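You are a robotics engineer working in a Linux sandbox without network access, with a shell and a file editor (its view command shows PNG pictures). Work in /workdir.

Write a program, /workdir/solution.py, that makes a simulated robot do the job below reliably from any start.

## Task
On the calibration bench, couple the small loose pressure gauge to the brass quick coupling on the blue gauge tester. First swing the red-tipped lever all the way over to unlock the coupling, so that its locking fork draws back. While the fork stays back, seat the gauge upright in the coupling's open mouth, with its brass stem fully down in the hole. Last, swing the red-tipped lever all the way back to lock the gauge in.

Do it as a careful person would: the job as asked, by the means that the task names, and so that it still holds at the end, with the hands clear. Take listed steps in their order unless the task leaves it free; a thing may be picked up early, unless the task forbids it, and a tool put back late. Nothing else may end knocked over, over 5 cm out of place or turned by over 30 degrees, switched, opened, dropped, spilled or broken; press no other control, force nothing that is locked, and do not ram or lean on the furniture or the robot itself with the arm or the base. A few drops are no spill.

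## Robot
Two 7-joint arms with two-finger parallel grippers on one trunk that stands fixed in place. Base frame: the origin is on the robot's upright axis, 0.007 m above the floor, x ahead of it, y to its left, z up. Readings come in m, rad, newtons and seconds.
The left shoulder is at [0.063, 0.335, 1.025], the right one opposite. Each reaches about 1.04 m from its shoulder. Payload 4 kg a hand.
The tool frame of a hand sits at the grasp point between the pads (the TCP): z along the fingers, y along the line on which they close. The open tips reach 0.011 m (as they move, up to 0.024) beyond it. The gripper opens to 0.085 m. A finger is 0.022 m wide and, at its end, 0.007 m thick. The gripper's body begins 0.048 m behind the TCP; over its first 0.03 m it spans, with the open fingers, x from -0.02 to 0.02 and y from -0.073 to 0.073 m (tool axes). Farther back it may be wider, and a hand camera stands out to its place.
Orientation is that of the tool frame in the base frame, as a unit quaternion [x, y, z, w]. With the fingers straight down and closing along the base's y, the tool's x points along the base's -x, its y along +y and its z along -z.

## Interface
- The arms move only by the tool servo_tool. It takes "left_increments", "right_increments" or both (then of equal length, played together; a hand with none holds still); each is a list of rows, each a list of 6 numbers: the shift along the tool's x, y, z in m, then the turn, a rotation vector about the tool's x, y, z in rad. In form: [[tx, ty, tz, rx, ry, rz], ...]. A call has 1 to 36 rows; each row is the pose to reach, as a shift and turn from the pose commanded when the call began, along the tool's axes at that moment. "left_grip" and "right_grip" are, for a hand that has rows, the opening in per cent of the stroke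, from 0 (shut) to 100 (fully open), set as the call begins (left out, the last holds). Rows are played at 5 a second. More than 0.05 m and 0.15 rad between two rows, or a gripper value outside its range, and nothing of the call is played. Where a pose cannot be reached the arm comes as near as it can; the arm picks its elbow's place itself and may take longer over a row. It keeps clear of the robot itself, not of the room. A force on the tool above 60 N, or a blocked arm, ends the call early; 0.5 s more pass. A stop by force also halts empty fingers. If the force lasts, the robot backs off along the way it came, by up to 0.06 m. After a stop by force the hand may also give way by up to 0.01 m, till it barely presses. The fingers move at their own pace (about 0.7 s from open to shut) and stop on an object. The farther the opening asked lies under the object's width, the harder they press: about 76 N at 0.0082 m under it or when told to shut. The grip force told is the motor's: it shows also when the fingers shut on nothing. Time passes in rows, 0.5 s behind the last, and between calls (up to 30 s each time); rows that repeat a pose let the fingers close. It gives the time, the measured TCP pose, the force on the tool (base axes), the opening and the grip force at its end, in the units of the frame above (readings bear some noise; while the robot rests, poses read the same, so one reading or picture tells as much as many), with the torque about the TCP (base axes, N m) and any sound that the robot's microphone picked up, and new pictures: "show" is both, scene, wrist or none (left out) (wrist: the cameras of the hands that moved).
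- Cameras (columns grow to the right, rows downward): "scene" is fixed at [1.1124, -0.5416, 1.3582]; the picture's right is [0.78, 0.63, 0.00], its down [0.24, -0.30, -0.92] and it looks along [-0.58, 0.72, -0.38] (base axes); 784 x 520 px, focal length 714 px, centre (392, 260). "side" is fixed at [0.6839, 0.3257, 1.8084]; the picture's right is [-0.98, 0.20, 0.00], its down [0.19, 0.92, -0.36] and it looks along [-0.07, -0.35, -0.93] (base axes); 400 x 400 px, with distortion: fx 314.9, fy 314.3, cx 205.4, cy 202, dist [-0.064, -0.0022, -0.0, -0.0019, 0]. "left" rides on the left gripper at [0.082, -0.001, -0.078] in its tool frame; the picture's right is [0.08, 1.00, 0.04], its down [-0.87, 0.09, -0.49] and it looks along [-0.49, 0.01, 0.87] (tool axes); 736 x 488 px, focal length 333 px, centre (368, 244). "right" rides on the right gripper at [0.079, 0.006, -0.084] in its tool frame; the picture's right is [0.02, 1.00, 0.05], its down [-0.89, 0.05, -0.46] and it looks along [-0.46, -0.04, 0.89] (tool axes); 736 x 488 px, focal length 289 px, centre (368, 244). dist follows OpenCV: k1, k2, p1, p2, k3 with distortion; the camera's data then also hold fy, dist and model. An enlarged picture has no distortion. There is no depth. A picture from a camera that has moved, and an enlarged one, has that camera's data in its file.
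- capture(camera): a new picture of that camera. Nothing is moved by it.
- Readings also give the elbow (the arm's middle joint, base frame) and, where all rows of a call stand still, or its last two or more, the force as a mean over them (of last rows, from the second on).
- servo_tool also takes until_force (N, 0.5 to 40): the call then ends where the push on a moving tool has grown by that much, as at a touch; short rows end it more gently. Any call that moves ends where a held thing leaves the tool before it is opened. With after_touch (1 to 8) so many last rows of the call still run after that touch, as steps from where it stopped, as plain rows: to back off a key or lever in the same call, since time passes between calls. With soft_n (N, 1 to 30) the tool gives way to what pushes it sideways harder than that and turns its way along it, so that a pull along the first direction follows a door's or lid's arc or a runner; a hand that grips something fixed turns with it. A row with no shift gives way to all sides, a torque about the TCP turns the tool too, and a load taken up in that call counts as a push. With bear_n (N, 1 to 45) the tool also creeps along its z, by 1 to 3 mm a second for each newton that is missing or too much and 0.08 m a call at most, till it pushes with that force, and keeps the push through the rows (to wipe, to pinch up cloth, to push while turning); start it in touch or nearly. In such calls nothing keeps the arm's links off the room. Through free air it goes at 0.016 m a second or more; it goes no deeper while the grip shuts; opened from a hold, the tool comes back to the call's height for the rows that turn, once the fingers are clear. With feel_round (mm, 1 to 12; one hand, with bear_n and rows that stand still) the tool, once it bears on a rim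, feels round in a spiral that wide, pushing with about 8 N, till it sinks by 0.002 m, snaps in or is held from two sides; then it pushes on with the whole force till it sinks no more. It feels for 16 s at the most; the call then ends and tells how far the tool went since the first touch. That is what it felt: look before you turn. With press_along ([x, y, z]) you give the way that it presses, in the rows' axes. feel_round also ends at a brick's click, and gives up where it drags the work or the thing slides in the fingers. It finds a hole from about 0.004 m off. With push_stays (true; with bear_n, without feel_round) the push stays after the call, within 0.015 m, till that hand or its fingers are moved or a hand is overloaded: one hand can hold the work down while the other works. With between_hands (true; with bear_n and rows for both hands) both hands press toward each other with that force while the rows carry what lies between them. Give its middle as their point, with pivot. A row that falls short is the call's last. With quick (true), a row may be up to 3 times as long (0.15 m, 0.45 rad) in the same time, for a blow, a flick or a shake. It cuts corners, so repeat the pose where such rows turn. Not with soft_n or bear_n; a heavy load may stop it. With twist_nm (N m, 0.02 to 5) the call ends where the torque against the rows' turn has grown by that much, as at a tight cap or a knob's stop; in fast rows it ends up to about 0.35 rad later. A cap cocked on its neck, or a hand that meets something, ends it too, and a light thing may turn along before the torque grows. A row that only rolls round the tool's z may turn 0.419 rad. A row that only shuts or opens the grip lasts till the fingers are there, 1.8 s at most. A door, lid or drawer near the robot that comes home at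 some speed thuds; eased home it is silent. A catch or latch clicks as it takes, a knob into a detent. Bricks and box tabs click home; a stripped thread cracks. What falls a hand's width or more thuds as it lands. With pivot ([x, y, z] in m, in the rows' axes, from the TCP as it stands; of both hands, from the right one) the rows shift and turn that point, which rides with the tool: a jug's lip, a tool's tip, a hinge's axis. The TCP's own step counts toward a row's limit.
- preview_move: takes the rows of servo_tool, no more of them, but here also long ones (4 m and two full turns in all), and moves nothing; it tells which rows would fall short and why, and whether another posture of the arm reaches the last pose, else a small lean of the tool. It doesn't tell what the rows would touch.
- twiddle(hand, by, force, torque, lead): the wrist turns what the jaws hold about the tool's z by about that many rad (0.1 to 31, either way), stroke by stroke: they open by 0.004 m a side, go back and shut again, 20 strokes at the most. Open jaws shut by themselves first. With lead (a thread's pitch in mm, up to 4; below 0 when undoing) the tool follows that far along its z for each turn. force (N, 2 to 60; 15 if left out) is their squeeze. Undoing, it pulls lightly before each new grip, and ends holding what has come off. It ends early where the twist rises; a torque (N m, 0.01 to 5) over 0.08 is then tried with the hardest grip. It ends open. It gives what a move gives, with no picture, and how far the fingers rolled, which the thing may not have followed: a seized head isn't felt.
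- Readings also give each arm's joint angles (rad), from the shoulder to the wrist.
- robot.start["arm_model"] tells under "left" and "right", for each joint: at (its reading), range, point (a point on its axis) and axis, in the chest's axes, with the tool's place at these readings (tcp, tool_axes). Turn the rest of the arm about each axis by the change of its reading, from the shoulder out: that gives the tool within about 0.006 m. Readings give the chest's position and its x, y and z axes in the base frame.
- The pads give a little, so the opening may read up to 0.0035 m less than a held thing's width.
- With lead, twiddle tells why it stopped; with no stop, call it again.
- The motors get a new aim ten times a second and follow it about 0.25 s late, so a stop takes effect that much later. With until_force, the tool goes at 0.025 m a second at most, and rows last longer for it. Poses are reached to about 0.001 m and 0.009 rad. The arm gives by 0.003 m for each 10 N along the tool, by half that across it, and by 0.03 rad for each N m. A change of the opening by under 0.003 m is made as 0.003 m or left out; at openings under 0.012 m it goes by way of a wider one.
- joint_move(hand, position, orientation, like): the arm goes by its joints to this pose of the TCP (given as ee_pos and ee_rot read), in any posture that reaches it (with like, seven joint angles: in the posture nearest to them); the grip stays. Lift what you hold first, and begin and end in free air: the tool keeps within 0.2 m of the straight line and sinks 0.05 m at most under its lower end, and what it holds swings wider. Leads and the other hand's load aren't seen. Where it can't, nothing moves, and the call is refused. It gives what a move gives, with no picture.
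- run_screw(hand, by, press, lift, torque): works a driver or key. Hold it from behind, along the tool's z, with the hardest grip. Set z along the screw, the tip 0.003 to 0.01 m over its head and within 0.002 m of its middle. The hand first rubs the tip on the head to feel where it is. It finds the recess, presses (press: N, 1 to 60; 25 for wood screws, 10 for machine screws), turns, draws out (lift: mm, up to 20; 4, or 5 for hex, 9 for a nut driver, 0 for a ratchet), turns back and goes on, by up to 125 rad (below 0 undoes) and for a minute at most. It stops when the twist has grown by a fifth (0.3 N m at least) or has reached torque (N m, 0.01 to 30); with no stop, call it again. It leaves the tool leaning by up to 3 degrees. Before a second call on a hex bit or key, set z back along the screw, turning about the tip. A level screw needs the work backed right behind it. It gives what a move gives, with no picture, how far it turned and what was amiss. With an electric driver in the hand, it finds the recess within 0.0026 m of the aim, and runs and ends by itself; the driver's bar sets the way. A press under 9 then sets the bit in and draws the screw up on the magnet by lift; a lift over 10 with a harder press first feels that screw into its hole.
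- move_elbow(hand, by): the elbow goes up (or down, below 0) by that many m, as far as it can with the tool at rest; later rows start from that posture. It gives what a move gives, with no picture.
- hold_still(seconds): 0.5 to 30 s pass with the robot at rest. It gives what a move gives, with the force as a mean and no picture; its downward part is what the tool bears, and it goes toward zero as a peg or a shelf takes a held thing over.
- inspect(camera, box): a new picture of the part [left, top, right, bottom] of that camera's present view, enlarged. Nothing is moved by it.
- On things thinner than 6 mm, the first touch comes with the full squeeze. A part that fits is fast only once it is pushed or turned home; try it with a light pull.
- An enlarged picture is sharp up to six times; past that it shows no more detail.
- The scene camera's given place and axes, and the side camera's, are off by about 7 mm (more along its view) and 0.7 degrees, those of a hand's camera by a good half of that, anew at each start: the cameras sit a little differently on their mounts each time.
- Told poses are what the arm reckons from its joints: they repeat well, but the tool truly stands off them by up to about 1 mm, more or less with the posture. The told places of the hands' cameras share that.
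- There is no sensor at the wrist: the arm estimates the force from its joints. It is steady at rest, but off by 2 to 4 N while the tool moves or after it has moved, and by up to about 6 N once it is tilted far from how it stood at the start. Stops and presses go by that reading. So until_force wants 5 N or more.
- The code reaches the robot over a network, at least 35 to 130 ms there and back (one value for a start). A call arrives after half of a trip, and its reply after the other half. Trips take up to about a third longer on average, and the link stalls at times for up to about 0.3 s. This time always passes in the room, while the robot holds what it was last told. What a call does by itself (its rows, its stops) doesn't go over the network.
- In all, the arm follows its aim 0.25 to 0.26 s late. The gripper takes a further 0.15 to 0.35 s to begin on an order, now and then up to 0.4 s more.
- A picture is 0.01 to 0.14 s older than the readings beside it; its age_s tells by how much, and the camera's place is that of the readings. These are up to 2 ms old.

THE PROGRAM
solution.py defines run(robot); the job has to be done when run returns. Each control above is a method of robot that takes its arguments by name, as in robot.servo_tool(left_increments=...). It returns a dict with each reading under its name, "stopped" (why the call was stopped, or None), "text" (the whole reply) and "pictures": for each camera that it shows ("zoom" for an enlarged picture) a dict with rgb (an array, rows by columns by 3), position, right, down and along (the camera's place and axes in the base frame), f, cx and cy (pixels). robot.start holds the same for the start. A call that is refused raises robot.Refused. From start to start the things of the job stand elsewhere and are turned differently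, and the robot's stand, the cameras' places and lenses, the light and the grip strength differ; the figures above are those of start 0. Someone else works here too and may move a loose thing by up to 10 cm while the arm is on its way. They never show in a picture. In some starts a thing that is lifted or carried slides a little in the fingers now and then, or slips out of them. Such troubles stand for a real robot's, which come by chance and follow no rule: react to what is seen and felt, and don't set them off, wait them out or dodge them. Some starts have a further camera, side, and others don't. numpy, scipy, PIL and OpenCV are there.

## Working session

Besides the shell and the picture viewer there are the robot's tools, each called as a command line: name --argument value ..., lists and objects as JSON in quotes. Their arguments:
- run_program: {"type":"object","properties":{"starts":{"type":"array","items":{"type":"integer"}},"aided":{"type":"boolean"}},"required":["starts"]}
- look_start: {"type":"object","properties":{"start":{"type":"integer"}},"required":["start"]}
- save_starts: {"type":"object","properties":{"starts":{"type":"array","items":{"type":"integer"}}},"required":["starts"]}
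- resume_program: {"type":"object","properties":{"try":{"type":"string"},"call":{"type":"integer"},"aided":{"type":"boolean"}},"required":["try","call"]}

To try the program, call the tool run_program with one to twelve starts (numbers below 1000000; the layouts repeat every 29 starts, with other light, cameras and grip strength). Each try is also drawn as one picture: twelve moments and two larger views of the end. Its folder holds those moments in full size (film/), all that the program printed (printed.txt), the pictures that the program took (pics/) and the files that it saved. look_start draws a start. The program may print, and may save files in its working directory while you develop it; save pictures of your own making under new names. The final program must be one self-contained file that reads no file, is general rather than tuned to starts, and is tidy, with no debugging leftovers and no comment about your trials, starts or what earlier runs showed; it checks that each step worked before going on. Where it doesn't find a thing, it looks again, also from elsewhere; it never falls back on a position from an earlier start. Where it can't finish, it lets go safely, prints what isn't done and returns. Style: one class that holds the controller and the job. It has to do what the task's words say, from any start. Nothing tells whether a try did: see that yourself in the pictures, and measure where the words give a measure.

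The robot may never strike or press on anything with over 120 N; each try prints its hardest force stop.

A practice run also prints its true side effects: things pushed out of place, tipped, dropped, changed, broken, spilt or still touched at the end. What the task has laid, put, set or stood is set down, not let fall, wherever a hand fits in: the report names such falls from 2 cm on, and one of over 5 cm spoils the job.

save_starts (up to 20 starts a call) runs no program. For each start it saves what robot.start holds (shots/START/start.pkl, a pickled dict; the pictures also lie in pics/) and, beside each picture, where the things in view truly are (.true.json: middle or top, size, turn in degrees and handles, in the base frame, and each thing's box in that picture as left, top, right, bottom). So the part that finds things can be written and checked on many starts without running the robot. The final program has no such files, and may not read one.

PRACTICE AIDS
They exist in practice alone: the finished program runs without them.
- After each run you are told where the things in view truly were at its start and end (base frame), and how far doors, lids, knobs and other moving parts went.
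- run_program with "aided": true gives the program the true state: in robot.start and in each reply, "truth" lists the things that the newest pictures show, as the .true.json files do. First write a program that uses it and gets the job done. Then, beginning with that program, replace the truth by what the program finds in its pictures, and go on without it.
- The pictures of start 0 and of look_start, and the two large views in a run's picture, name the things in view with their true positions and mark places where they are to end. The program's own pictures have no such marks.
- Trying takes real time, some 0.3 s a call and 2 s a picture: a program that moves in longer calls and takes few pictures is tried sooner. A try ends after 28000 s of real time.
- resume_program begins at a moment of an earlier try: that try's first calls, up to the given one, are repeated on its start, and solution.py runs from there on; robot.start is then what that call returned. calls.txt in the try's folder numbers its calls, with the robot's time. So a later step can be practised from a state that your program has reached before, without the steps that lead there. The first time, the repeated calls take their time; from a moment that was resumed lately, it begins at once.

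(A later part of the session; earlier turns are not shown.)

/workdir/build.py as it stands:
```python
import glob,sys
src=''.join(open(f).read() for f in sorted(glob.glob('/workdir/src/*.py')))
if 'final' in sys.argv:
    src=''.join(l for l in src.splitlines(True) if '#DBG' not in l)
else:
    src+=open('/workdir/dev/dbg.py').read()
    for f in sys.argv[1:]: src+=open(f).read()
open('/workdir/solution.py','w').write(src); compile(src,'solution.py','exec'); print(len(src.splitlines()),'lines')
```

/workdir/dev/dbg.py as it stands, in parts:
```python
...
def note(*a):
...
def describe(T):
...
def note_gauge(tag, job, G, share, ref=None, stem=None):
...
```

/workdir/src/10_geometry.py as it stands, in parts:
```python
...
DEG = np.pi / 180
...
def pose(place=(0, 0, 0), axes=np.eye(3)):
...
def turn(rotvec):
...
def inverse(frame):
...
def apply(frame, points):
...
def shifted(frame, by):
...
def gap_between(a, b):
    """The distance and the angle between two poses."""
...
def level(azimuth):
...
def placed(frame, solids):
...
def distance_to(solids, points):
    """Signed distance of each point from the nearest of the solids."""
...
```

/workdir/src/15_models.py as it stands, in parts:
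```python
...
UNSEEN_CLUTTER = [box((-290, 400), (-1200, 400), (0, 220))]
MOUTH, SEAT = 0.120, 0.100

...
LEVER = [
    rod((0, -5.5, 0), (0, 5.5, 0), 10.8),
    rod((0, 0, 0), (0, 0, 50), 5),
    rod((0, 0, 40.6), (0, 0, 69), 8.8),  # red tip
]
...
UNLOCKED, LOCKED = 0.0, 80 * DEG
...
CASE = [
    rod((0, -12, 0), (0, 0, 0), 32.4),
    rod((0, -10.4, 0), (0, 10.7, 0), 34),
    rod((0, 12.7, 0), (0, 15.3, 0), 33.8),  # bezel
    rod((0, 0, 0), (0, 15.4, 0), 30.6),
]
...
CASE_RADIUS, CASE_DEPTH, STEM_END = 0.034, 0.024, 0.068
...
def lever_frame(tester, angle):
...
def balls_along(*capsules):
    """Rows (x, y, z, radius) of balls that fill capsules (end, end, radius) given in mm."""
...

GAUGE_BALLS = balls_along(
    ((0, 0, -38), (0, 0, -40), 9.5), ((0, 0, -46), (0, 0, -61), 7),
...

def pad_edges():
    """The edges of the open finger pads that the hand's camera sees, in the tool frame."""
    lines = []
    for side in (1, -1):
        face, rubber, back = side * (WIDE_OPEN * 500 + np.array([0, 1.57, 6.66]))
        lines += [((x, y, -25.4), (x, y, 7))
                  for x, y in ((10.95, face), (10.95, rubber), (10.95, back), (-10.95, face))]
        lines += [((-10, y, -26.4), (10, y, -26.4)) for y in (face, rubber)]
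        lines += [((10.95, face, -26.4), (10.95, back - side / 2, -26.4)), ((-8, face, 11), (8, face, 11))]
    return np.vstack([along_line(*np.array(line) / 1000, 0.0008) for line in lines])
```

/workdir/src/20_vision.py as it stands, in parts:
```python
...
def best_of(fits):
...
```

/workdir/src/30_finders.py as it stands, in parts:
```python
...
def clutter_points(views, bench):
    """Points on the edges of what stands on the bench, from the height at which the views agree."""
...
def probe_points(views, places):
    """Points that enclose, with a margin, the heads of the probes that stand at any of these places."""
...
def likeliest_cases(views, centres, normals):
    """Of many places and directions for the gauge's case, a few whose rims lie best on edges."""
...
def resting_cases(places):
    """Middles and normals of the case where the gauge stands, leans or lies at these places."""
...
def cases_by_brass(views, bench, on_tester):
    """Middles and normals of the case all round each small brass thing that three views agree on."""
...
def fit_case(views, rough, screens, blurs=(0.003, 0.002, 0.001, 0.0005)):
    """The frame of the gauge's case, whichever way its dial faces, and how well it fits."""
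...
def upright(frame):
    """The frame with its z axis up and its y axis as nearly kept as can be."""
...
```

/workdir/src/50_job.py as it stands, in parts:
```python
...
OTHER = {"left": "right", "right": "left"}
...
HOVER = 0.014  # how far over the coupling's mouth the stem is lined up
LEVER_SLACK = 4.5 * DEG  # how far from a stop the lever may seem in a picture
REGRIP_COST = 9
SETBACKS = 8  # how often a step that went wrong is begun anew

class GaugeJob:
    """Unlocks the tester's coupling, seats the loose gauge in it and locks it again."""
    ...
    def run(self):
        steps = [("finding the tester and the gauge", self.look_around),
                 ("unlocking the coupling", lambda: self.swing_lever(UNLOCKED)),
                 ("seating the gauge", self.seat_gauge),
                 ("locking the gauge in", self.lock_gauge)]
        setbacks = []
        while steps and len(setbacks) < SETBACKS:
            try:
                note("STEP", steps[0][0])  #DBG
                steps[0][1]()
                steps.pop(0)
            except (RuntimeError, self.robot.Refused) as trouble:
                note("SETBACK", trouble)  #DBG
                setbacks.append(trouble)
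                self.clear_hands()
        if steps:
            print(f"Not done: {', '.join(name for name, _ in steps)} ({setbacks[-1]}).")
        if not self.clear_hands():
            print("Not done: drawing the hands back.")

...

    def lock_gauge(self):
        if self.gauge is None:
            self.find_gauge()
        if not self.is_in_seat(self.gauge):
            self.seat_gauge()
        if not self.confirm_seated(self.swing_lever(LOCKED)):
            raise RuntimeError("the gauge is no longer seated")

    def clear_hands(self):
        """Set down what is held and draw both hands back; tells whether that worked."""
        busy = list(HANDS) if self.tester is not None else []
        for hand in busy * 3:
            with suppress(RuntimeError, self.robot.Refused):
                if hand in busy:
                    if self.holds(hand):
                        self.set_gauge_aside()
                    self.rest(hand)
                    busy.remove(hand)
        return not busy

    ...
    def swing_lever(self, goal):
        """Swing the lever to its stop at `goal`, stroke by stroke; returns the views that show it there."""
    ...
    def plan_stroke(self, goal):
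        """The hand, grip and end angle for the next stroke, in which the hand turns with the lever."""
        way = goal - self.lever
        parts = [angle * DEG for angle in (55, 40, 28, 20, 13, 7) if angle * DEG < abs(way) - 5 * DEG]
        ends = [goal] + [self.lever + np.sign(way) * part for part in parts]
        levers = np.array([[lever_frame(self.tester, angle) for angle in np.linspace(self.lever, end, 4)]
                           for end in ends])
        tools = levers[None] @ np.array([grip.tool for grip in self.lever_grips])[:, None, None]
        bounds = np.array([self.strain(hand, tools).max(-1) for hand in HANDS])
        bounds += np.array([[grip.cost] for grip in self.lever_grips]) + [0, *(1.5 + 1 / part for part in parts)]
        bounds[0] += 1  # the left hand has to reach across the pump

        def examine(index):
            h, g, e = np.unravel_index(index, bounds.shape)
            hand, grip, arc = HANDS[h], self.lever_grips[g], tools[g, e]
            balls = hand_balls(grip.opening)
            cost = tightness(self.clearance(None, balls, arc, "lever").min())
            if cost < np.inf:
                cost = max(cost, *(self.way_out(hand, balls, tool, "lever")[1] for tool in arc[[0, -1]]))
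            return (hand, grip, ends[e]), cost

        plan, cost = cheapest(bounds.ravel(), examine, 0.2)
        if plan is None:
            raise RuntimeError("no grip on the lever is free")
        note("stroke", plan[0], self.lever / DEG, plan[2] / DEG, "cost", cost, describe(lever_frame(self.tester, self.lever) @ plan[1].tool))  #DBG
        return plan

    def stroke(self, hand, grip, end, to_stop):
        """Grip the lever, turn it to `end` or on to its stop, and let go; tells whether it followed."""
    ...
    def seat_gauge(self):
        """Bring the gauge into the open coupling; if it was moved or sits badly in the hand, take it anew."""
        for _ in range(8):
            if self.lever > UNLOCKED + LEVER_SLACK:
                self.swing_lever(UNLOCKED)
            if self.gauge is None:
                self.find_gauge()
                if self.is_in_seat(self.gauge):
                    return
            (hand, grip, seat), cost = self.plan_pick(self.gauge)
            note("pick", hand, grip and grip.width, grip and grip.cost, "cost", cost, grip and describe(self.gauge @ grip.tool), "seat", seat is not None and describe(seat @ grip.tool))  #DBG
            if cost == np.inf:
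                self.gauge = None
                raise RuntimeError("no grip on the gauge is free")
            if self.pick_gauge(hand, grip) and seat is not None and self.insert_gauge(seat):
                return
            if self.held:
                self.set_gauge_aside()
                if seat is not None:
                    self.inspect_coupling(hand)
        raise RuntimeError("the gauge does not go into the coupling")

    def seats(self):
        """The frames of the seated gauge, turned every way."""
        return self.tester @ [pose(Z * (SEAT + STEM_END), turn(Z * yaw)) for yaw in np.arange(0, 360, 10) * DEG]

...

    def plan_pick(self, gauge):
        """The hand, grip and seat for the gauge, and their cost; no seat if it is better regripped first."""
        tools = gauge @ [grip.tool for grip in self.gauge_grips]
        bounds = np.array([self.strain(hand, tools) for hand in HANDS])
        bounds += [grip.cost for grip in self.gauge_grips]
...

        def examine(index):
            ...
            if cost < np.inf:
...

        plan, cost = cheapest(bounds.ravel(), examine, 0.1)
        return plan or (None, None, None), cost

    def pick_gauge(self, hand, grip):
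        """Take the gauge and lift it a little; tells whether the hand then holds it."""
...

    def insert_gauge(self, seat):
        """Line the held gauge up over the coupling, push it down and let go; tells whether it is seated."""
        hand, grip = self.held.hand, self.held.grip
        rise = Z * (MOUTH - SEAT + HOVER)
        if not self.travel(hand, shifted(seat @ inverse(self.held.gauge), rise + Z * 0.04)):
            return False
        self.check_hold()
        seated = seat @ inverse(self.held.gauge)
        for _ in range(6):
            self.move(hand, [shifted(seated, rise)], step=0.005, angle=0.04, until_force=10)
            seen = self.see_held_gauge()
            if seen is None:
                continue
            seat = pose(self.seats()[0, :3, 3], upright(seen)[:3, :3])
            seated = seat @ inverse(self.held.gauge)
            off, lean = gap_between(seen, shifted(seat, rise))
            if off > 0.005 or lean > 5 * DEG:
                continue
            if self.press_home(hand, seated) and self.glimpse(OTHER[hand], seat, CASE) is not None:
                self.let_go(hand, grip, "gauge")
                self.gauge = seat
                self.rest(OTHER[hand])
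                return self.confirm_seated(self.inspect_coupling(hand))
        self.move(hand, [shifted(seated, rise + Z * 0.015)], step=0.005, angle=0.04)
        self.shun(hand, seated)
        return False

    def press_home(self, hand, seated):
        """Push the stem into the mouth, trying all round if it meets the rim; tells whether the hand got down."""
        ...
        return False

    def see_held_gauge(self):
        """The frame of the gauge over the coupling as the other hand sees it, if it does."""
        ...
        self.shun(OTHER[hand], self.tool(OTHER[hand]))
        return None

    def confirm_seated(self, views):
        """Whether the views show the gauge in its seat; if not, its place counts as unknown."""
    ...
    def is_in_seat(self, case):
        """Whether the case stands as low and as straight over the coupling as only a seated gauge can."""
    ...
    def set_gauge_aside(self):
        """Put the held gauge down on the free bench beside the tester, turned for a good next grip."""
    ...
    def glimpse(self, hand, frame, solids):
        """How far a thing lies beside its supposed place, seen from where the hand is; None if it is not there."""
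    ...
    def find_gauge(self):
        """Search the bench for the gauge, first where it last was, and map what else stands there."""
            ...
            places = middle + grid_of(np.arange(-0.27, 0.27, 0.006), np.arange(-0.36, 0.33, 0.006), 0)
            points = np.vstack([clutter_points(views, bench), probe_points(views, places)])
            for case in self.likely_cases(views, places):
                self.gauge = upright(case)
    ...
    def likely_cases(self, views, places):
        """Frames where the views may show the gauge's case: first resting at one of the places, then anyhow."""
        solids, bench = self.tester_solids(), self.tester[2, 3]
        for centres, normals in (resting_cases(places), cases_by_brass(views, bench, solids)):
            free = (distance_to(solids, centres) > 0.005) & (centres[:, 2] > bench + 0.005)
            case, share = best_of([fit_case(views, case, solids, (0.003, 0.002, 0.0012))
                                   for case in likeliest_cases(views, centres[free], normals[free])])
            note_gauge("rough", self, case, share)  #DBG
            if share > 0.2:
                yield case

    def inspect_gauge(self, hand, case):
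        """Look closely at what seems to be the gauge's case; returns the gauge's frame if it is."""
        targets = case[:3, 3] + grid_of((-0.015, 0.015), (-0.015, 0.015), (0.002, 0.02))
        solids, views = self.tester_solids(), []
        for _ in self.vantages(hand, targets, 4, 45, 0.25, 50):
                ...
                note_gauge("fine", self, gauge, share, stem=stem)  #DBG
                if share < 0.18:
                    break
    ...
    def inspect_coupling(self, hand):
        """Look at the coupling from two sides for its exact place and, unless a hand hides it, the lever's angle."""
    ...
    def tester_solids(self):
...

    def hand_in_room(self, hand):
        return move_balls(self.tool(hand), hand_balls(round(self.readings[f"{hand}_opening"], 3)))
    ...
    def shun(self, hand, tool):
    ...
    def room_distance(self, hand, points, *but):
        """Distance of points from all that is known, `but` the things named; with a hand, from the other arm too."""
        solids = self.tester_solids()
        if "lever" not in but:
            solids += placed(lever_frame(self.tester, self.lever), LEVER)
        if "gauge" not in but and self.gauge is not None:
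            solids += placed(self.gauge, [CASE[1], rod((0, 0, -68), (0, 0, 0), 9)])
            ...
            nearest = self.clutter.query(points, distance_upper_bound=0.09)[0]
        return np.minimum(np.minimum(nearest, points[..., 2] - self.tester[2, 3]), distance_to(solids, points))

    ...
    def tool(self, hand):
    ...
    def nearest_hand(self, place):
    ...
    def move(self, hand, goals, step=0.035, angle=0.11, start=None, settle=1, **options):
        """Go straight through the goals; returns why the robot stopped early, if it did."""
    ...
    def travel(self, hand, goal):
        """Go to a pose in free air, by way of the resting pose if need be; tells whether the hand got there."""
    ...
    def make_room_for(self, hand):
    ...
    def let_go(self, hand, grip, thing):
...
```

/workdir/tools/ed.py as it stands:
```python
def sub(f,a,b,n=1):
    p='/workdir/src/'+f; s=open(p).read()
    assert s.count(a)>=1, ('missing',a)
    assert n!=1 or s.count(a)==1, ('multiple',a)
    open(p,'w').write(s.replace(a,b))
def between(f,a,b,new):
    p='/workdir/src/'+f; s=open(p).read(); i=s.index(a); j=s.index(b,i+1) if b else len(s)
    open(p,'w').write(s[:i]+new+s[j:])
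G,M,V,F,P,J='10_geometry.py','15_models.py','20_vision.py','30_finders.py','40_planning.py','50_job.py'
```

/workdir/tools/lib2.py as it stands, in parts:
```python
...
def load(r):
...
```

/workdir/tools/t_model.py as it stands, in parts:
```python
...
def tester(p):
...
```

```bash
cd /workdir; sed -n '/254\/132 pick/,$p' runs/023_start25/notes.txt | grep -v -E "  feel|elbow (left|right)" | cut -c1-170 | head -70
```

```text
254/132 pick left 0.068 2.7 cost 8.5 (az -20 tilt 41 roll 0) seat (az 11 tilt 63 roll 127)
270/140   arm left [0.4 1.1 -0.3 0.7 0.6 0.7 -0.4] elbow z 122.0 off 1.7 0.164
270/141 last look 4 0.682 [-1.1 0.0 -0.9]
275/143 hold 0.0679 27.7 [1.9 -1.4 2.1] [0.3 -0.2 0.5]
277/145 load 0.599 at [-60.1 -165.2 70.9] tilt 90.2 yaw 24.4 off [-1.6 0.6 0.1] foot [-1.6 0.6 0.1] | err [-1.1 -1.4 0.2] tilt 90 yaw -155.0
286/150   arm left [0.4 0.9 -0.2 0.9 1.2 0.7 0.9] elbow z 129.4 off 1.5 0.245
286/151 load 0.724 at [-1.9 1.0 242.2] tilt 0.114 yaw -48.5 off [-0.6 0.3 0.6] foot [-0.6 0.3 0.6] | err [0.4 -0.5 1.5] tilt 0 yaw 132.0
289/152 vantage right 62.1 36.0 0.338 cost 0.376 1.7
295/156   arm right [-0.3 0.8 -0.4 1.3 -1.1 0.6 1.8] elbow z 132.2 off 2.0 0.316
295/157 vantage right 2.1 14.0 0.338 cost 1.1 2.1
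295/157 NO WAY right
303/161   arm right [-0.2 -0.2 -0.0 1.5 -0.0 1.0 0.0] elbow z 144.0 off 0.443 0.213
317/167   arm right [-2.0 -1.0 -2.6 1.8 -0.8 -1.0 -0.1] elbow z 124.5 off 2.4 0.346
317/168 coupling 0.527 [907.8 105.6 843.2] 1.3 err [0.8 -0.4 -0.8] 0.11 lever 0 1 true 0
317/168 held 0.635 at [-0.7 0.1 203.3] tilt 0.693 yaw -48.1 off [-0.7 0.9 -0.2] foot [0.2 0.6 -0.2] stem 0.422 | err [0.3 -0.4 -0.5] tilt 0 yaw 132.0
325/170 STOP stopped in row 24 (left hand): the force on the tool changed by as muc [3.5 0.2 2.1]
325/170 pressed [0.2 -0.2 0.1] [3.5 0.2 2.1] [0.9 0.1 1.0]
325/171 last look 4 0.631 [-0.1 -0.4 0.0]
329/173 SETBACK the right hand has no free way back
360/183   arm right [-0.1 -0.2 0.0 1.5 -0.0 1.0 0.0] elbow z 144.0 off 0.425 0.246
360/183 STEP seating the gauge
360/183 pick left 0.024 0 cost 0.852 (az -48 tilt 70 roll 0) seat (az -9 tilt 70 roll -0)
370/189   arm left [-0.1 0.9 -0.1 1.0 -1.4 0.8 1.7] elbow z 127.9 off 0.706 0.153
370/190 last look 4 0.603 [0.6 0.5 0.5]
376/192 hold 0.024 27.5 [3.3 -0.9 2.5] [1.0 -0.3 0.1]
378/193 LOST stopped in row 8 (left hand): the held thing left the tool; the commanded pose is now the measured one 0.0197 {'name': 'pressure gauge', 'centre': [0.749, -0
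382/195 SETBACK the gauge slipped out of the fingers
388/198 STEP seating the gauge
388/198 vantage left -15.0 58.0 0.4 cost 8.08e-32 0.016
394/202   arm left [0.2 0.4 -0.1 1.5 0.0 0.5 -0.0] elbow z 141.9 off 1.4 0.439
394/203 vantage left 9.0 47.0 0.4 cost 0.211 0.285
396/205   arm left [1.3 0.5 1.0 1.7 0.3 0.3 -0.9] elbow z 138.6 off 1.2 0.374
396/206 vantage left -39.0 47.0 0.4 cost 0.211 0.289
405/210   arm left [-0.4 0.5 -0.4 1.6 -1.0 0.5 1.5] elbow z 140.3 off 0.676 0.157
405/211 vantage left 33.0 47.0 0.4 cost 0.264 0.659
413/215   arm left [1.1 0.8 0.5 1.1 0.6 0.9 -1.4] elbow z 132.4 off 1.4 0.207
413/216 vantage left -51.0 58.0 0.4 cost 0.399 0.703
420/220   arm left [-0.3 0.6 -0.2 1.0 -0.5 1.0 1.0] elbow z 136.4 off 0.742 0.188
420/221 probe 0.0854 [846.2 130.7 843.2]
420/221 probe 0.0634 [801.0 130.1 843.2]
420/221 probe 0.0564 [820.4 256.4 843.2]
420/221 probe 0.618 [744.2 -211.0 843.2]
420/221 probe 0.0926 [891.3 252.9 843.2]
420/221 probe 0.11 [859.9 272.6 843.2]
420/221 probe 0.0677 [783.2 93.9 843.2]
420/221 probe 0.106 [800.4 168.5 843.2]
420/221 probe 0.116 [854.7 168.5 843.2]
420/221 probe 0.0783 [836.0 95.2 843.2]
420/221 probe 0.0942 [780.7 239.4 843.2]
420/221 probe 0.0874 [897.9 169.1 843.2]
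420/221 probe 0.0837 [846.9 230.9 843.2]
420/221 probe 0.101 [918.2 279.3 843.2]
420/221 probe 0.198 [673.3 371.5 843.2]
420/221 probe 0.115 [903.8 75.4 843.2]
420/221 probe 0.0808 [828.3 311.2 843.2]
420/221 probe 0.0921 [874.4 311.1 843.2]
420/221 probe 0.129 [783.6 294.8 843.2]
420/221 probe 0.111 [772.9 167.1 843.2]
420/221 probe 0.107 [724.7 395.5 843.2]
420/221 probe 0.144 [884.6 95.2 843.2]
420/221 probe 0.142 [900.5 329.9 843.2]
420/221 probe 0.0861 [739.1 247.0 843.2]
420/221 probe 0.0978 [748.1 -250.4 843.2]
420/221 probe 0.0869 [928.7 131.8 843.2]
420/221 rough 0.42 at [-216.8 -87.2 12.2] tilt 90.4 yaw -29.6 | err [-13.4 -33.2 -0.4] tilt 90 yaw -17.0
420/221 vantage left -3.0 58.0 0.25 cost 0.288 0.463
438/225   arm left [1.3 0.5 0.7 1.9 0.3 0.1 -0.8] elbow z 139.5 off 1.9 0.167
438/226 vantage left 45.0 36.0 0.25 cost 1.7 2.7
445/230   arm left [1.3 1.1 0.4 1.2 0.9 1.1 -2.1] elbow z 122.1 off 0.658 0.194
445/231 fine 0.571 at [-217.4 -86.3 12.4] tilt 89.7 yaw 162.5 stem 0.468 | err [-0.5 -1.2 -0.5] tilt 90 yaw -17.0
```

View /workdir/runs/023_start25/film.png

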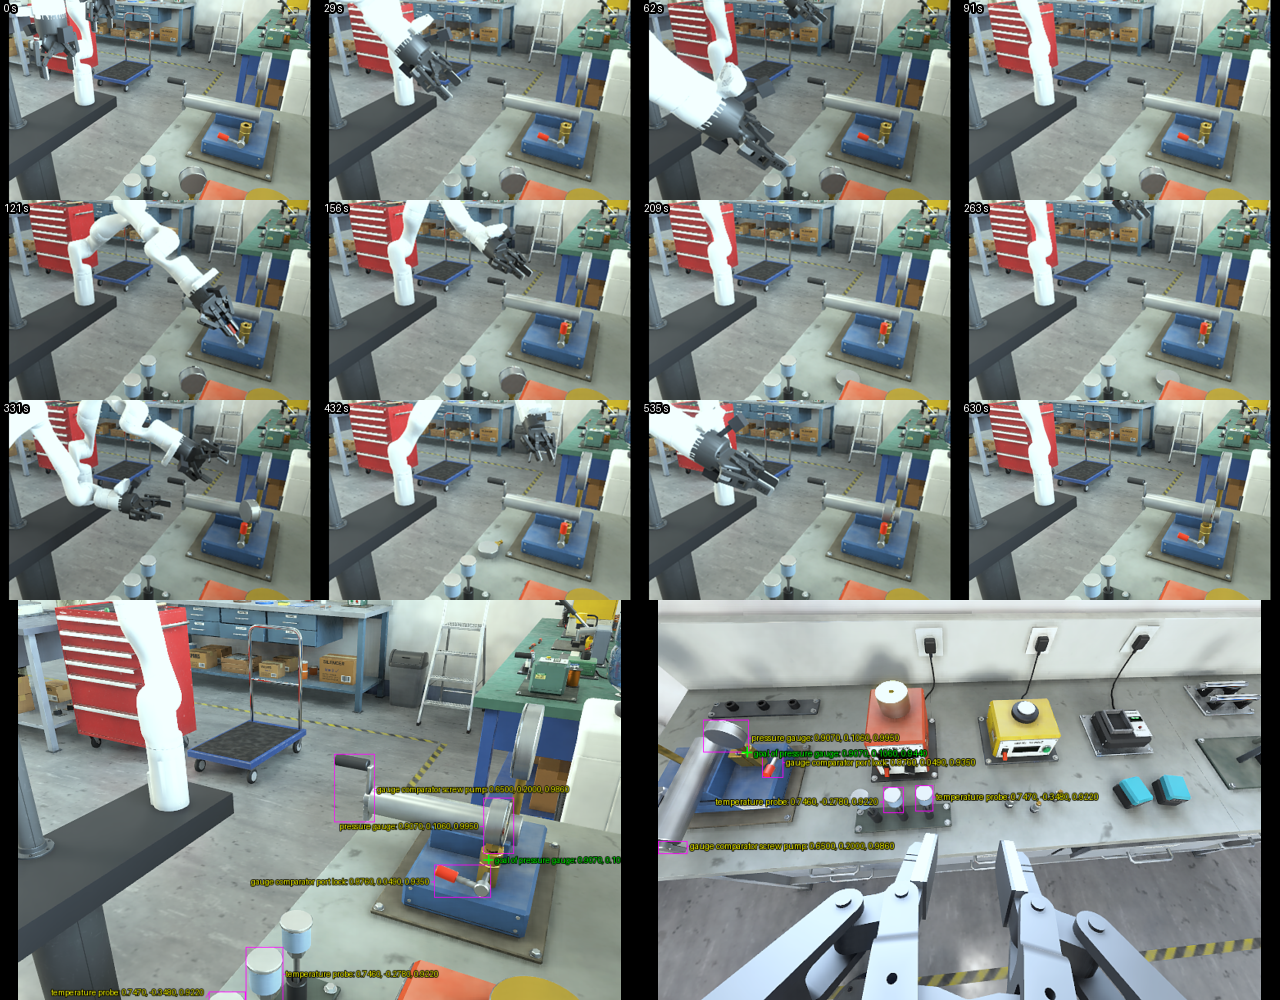

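```bash
cd /workdir; sed -n '/STEP locking/,$p' runs/022_start23/notes.txt | grep -E "feel|STOP|hold|stroke" | cut -c1-150; echo; for r in runs/02[0-3]*; do echo -n "$(basename $r): "; grep -E "  feel|STEP" $r/notes.txt | awk '/STEP/{if(l)printf "%s | ", l; l=""} /feel/{l=$3" aim "$5" true "$7" "$9} END{print l}'; done
```

```text
272/142 stroke right 0 28.0 cost 4.2 (az 28 tilt 50 roll 0)
293/153 hold 0.0177 39.8 [0.7 -0.5 1.1] [-0.3 0.1 -0.1]
297/154   feel 27.7 aim 28.0 true 27.6 F [0.8 -3.9 -0.2] M [0.8 0.2 0.4]
301/156 stroke right 27.7 80.0 cost 3.4 (az -2 tilt 38 roll -0)
312/163 hold 0.0179 39.7 [-0.5 1.1 -0.2] [-0.6 -0.2 0.1]
317/164   feel 77.8 aim 80.0 true 76.8 F [3.6 -4.8 2.0] M [0.9 0.1 0.1]
317/165   feel 80.0 aim 82.0 true 78.9 F [4.9 -5.6 2.4] M [1.0 0.2 0.5]
318/166   feel 81.1 aim 84.0 true 80.0 F [6.5 -5.6 0.6] M [0.4 0.3 0.2]
319/167   feel 81.8 aim 86.0 true 80.0 F [9.3 -3.1 1.1] M [0.3 0.4 0.2]
320/168   feel 82.3 aim 88.0 true 80.0 F [9.4 -4.6 3.0] M [0.6 0.2 0.1]
321/169   feel 83.0 aim 90.0 true 80.0 F [11.2 -3.2 0.4] M [0.5 0.4 0.1]
321/170   feel 83.2 aim 92.0 true 80.0 F [16.3 -6.7 6.2] M [1.2 2.2 0.5]
322/171   feel 82.8 aim 94.0 true 79.4 F [19.4 -4.9 6.5] M [-0.2 1.9 0.2]
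327/173 STOP stopped in row 6 (right hand): the arm was blocked; the commanded pose [-0.6 -4.6 2.4]

020_start4: -0.263 aim -4.0 true -0 [-8.0 | 79.3 aim 84.0 true 80.0 [8.5
020_start5: -0.716 aim -4.0 true -0 [-14.4 | 79.2 aim 92.0 true 80.0 [16.0
020_start7: -2.1 aim -6.0 true -0 [-18.2 | 82.8 aim 88.0 true 80.0 [11.3
020_start8: 0.117 aim -4.0 true -0 [-13.9 | 81.5 aim 86.0 true 80.0 [6.2
021_start12: -2.4 aim -8.0 true -0 [-15.4 | 84.7 aim 90.0 true 80.0 [9.0
021_start13: -1.2 aim -6.0 true -0 [-17.2 | 79.9 aim 84.0 true 80.0 [4.9
021_start14: -0.989 aim -4.0 true -0 [-15.6 | 79.9 aim 86.0 true 80.0 [10.1
021_start15: -0.996 aim -6.0 true -0 [-13.7 | 84.8 aim 90.0 true 80.0 [8.9
021_start16: -1.3 aim -6.0 true -0 [-20.0 | 83.6 aim 88.0 true 80.0 [6.6
021_start9: -1.5 aim -6.0 true -0 [-17.0 | 80.5 aim 86.0 true 80.0 [6.8
022_start18: -1.5 aim -6.0 true -0 [-5.3 | 81.1 aim 86.0 true 80.0 [8.0
022_start19: -1.3 aim -6.0 true -0 [-21.9 | 81.9 aim 86.0 true 80.0 [8.2
022_start23: -0.733 aim -4.0 true -0 [-11.4 | 82.8 aim 94.0 true 79.4 [19.4
022_start24: -1.6 aim -8.0 true -0 [-12.2 | 82.0 aim 92.0 true 79.7 [12.2
022_start45: -2.9 aim -8.0 true -0 [-22.3 | 81.9 aim 88.0 true 80.0 [10.4
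023_start11: -1.4 aim -6.0 true -0 [-15.9 | 
023_start20: -0.953 aim -6.0 true -0 [-14.3 | 
023_start21: -2.5 aim -8.0 true -0 [-17.0 | 83.7 aim 90.0 true 80.0 [6.5
023_start25: -1.8 aim -6.0 true -0 [-10.9 | 82.1 aim 88.0 true 80.0 [9.4
023_start26: -1.2 aim -6.0 true -0 [-17.2 | 81.8 aim 88.0 true 80.0 [9.6
023_start27: -1.2 aim -6.0 true -0 [-25.0 | 
```

```bash
cd /workdir; python3 - <<'E'
import pickle,glob,numpy as np
for r in sorted(glob.glob('runs/014*')+glob.glob('runs/02*')):
    L=[e for e in pickle.load(open(r+'/log.pkl','rb')) if e['tag']=='pic']
    out=[];last=None
    for e in L:
        if e['held'] is not None: break
        g=e['truth'].get('pressure gauge')
        if g and (last is None or np.linalg.norm(np.subtract(g['centre'],last))>0.003): out.append((e['call'],g['centre'])); last=g['centre']
    if len(out)>1: print(r,out[:3])
E
```

```text
runs/014_start4 [(3, [0.847, -0.135, 0.905]), (93, [0.077, -0.199, 0.058])]
runs/014_start5 [(3, [0.908, -0.093, 0.903]), (91, [0.817, -0.078, 0.903])]
runs/020_start5 [(3, [0.908, -0.093, 0.903]), (113, [0.797, 0.002, 0.903])]
```

```bash
cd /workdir; sed -n '/STEP seating/,/STEP locking/p' runs/020_start5/notes.txt | grep -v -E "  feel|  elbow|  arm|probe|vantage" | cut -c1-170 | head -14
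cd tools; cat > /tmp/e.py <<'E'
from ed import *
between(M,'GAUGE_BALLS = balls_along(','\n\ndef pad_edges','''CASE_BALLS = np.array([(*turn(Y * angle) @ X * 0.023, 0.012) for angle in np.arange(0, 360, 30) * DEG])
GAUGE_BALLS = np.vstack([CASE_BALLS, balls_along(((0, 0, -38), (0, 0, -40), 9.5), ((0, 0, -46), (0, 0, -61), 7))])
''')
sub(M,'MOUTH, SEAT = 0.120, 0.100','BODY_TOP, SEAT, MOUTH = 0.057, 0.100, 0.120')
sub(J,'SETBACKS = 8  # how often a step that went wrong is begun anew','SETBACKS, REPEATS = 10, 3  # the job is given up after so many setbacks, or so many of one kind')
sub(J,'''        while steps and len(setbacks) < SETBACKS:''','''        while steps and len(setbacks) < SETBACKS and max(map(setbacks.count, setbacks), default=0) < REPEATS:''')
sub(J,'setbacks.append(trouble)','setbacks.append(str(trouble))')
between(J,'    def lock_gauge(self):','    def clear_hands','''    def lock_gauge(self):
        if self.gauge is None or not self.is_in_seat(self.gauge):
            self.seat_gauge()
        if not self.confirm_seated(self.swing_lever(LOCKED)):
            raise RuntimeError("the gauge is no longer seated")

''')
between(J,'''        for _ in range(8):
            if self.lever > UNLOCKED''','    def seats(self):','''        hand = self.nearest_hand(self.tester[:3, 3])
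        for _ in range(9):
            if self.gauge is None:
                self.find_gauge()
            if self.is_in_seat(self.gauge):
                self.make_room_for(hand)
                if self.confirm_seated(self.inspect_coupling(hand)):
                    return
                continue
            if self.lever > UNLOCKED + LEVER_SLACK:
                self.swing_lever(UNLOCKED)
            hand, grip, seat = self.plan_pick()
            if self.pick_gauge(hand, grip) and seat is not None:
                self.insert_gauge(seat)
            if self.held:
                self.set_gauge_aside()
                if seat is not None:
                    self.inspect_coupling(hand)
        raise RuntimeError("the gauge does not go into the coupling")

''')
sub(J,'''    def plan_pick(self, gauge):
        """The hand, grip and seat for the gauge, and their cost; no seat if it is better regripped first."""
        tools = gauge @''','''    def plan_pick(self):
        """The hand, grip and seat for the gauge; no seat if it is better set down and gripped anew first."""
        tools = self.gauge @''')
sub(J,'''        return plan or (None, None, None), cost
''','''        if plan is None:
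            self.gauge = None
            raise RuntimeError("no grip on the gauge is free")
        note("pick", plan[0], plan[1].width, plan[1].cost, "cost", cost, describe(self.gauge @ plan[1].tool), "seat", plan[2] is not None and describe(plan[2] @ plan[1].tool))  #DBG
        return plan
''')
between(J,'    def insert_gauge(self, seat):','    def press_home','''    def insert_gauge(self, seat):
        """Line the held gauge up over the coupling and push it down; let go only if it has gone home."""
        hand, grip = self.held.hand, self.held.grip
        hover, above = Z * (MOUTH - SEAT + HOVER), Z * (MOUTH - SEAT + HOVER + 0.02)
        if not self.travel(hand, shifted(seat @ inverse(self.held.gauge), above)):
            return
        self.check_hold()
        seated = seat @ inverse(self.held.gauge)
        for _ in range(6):
            self.move(hand, [shifted(seated, hover)], step=0.005, angle=0.04, until_force=10)
            seen = self.see_held_gauge()
            if seen is None:
                continue
            seat = pose(self.seats()[0, :3, 3], upright(seen)[:3, :3])
            seated = seat @ inverse(self.held.gauge)
            off, lean = gap_between(seen, shifted(seat, hover))
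            if off > 0.005 or lean > 5 * DEG:
                continue
            if self.press_home(hand, seated) and self.glimpse(OTHER[hand], seat, CASE) is not None:
                self.gauge = seat
                self.let_go(hand, grip, "gauge")
                return
            self.move(hand, [shifted(seated, hover)], step=0.005)
        self.move(hand, [shifted(seated, above)], step=0.005, angle=0.04)
        self.shun(hand, seated)

''')
between(J,'''            points = np.vstack([clutter_points(views, bench), probe_points(views, places)])''','''            for case in self.likely''','''            beside = places[distance_to(self.tester_solids(), places) > 0.01]
            points = np.vstack([clutter_points(views, bench), probe_points(views, beside)])
''')
between(J,'''        solids, bench = self.tester_solids(), self.tester[2, 3]
        for centres''','    def inspect_gauge','''        solids, bench = self.tester_solids(), self.tester[2, 3]
        on_body = places[distance_to(solids, places + Z * BODY_TOP) < 0.001] + Z * BODY_TOP
        places = np.vstack([places, on_body, apply(self.tester, [Z * SEAT, Z * MOUTH])])
        for centres, normals in (resting_cases(places), cases_by_brass(views, bench, solids)):
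            free = self.fixed_distance(centres) > 0.005
            fits = [fit_case(views, case, solids, (0.003, 0.002, 0.0012))
                    for case in likeliest_cases(views, centres[free], normals[free])]
            case, share = best_of([fit for fit in fits if self.has_room_for(fit[0])])
            note_gauge("rough", self, case, share)  #DBG
            if share > 0.2:
                yield case

''')
between(J,'''                if share < 0.18:''','''        return None

    def map_clutter''','''                if share < 0.2 or not self.has_room_for(case):
                    break
                on_end = abs(case[2, 3] - self.tester[2, 3] - STEM_END) < 0.007 or self.is_in_seat(case)
                if on_end and abs(case[2, 1]) < 0.1 and share > (0.3 if stem > 0.2 else 0.42):
                    return upright(case)
                if share > 0.3 and stem > 0.2:
                    return gauge
''')
sub(J,'''    def hand_in_room(self, hand):''','''    def fixed_distance(self, points):
        """Distance of points from the bench and the tester."""
        return np.minimum(points[..., 2] - self.tester[2, 3], distance_to(self.tester_solids(), points))

    def has_room_for(self, case):
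        return self.fixed_distance(apply(case, CASE_BALLS[:, :3])).min() > 0.003

    def hand_in_room(self, hand):''')
sub(J,'''        solids = self.tester_solids()
        if "lever" not in but:
            solids += placed(lever_frame(self.tester, self.lever), LEVER)
''','''        solids = [] if "lever" in but else placed(lever_frame(self.tester, self.lever), LEVER)
''')
sub(J,'''np.minimum(np.minimum(nearest, points[..., 2] - self.tester[2, 3]), distance_to(solids, points))''','''np.minimum(np.minimum(nearest, self.fixed_distance(points)), distance_to(solids, points))''')
E
python3 - < /tmp/e.py; cd ..; cat > dev/drop.py <<'E'

# ---- forced drop: tip the gauge a little and let it fall from a small height
_check_hold = GaugeJob.check_hold
DROP = {'done': False}
def check_hold(self):
    if not DROP['done']:
        DROP['done'] = True; hand = self.held.hand
        rng = np.random.default_rng(int(self.lens['left']['f'] * 100))
        T = self.tool(hand); R = turn(level(rng.uniform(0, 6.28)) * rng.uniform(10, 25) * DEG)
        self.move(hand, [pose(T[:3, 3], R @ T[:3, :3])])
        note('FORCED DROP')
        self.move(hand, [self.tool(hand)], settle=6, **{f'{hand}_grip': min(100., 100 * (self.held.grip.width + 0.004) / 0.085)})
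    _check_hold(self)
GaugeJob.check_hold = check_hold
REPEATS = 2
E
python3 build.py dev/drop.py
```

```text
157/84 STEP seating the gauge
157/84 pick right 0.068 1.2 cost 12.5 (az 35 tilt 42 roll -23) seat False
183/95 last look gauge 0.609 [0.8 -1.7 1.5]
188/97 hold 0.0672 29.8 [-0.9 0.6 -0.4] [0.3 -0.9 0.2]
190/98 aside 0.309 [-140.0 -120.0 68.0] (az 33 tilt 42 roll -23)
197/102 STOP stopped in row 12 (right hand): the force on the tool changed by as mu [-1.7 -0.8 -0.7]
233/127 rough 0.491 at [-133.3 -116.4 67.4] tilt 4.8 yaw -38.1 | err [2.4 0.2 -0.8] tilt 0 yaw 141.0
250/134 fine 0.621 at [-134.9 -117.0 69.0] tilt 0.205 yaw -38.7 stem 0.49 | err [-0.3 0.7 0.8] tilt 0 yaw 141.0
250/134 pick left 0.024 0 cost 0.104 (az -39 tilt 70 roll 0) seat (az -14 tilt 70 roll -0)
264/141 last look gauge 0.622 [0.1 -0.2 0.1]
270/143 hold 0.024 37.8 [0.3 -1.9 1.7] [0.0 -0.0 0.6]
295/160 coupling 0.474 [939.5 106.3 853.6] -3.9 err [0.8 -3.6 1.6] 0.0911 lever 1.0 0.977 true 0.1
295/160 held 0.531 at [0.5 0.5 198.8] tilt 3.4 yaw -13.7 off [1.1 -3.7 -2.4] foot [5.2 -4.7 -2.3] stem 0.293 | err [1.0 -3.4 0.4] tilt 3 yaw 166.0
299/162 STOP stopped in row 8 (left hand): the force on the tool changed by as much [0.2 -1.4 2.7]
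1604 lines
```

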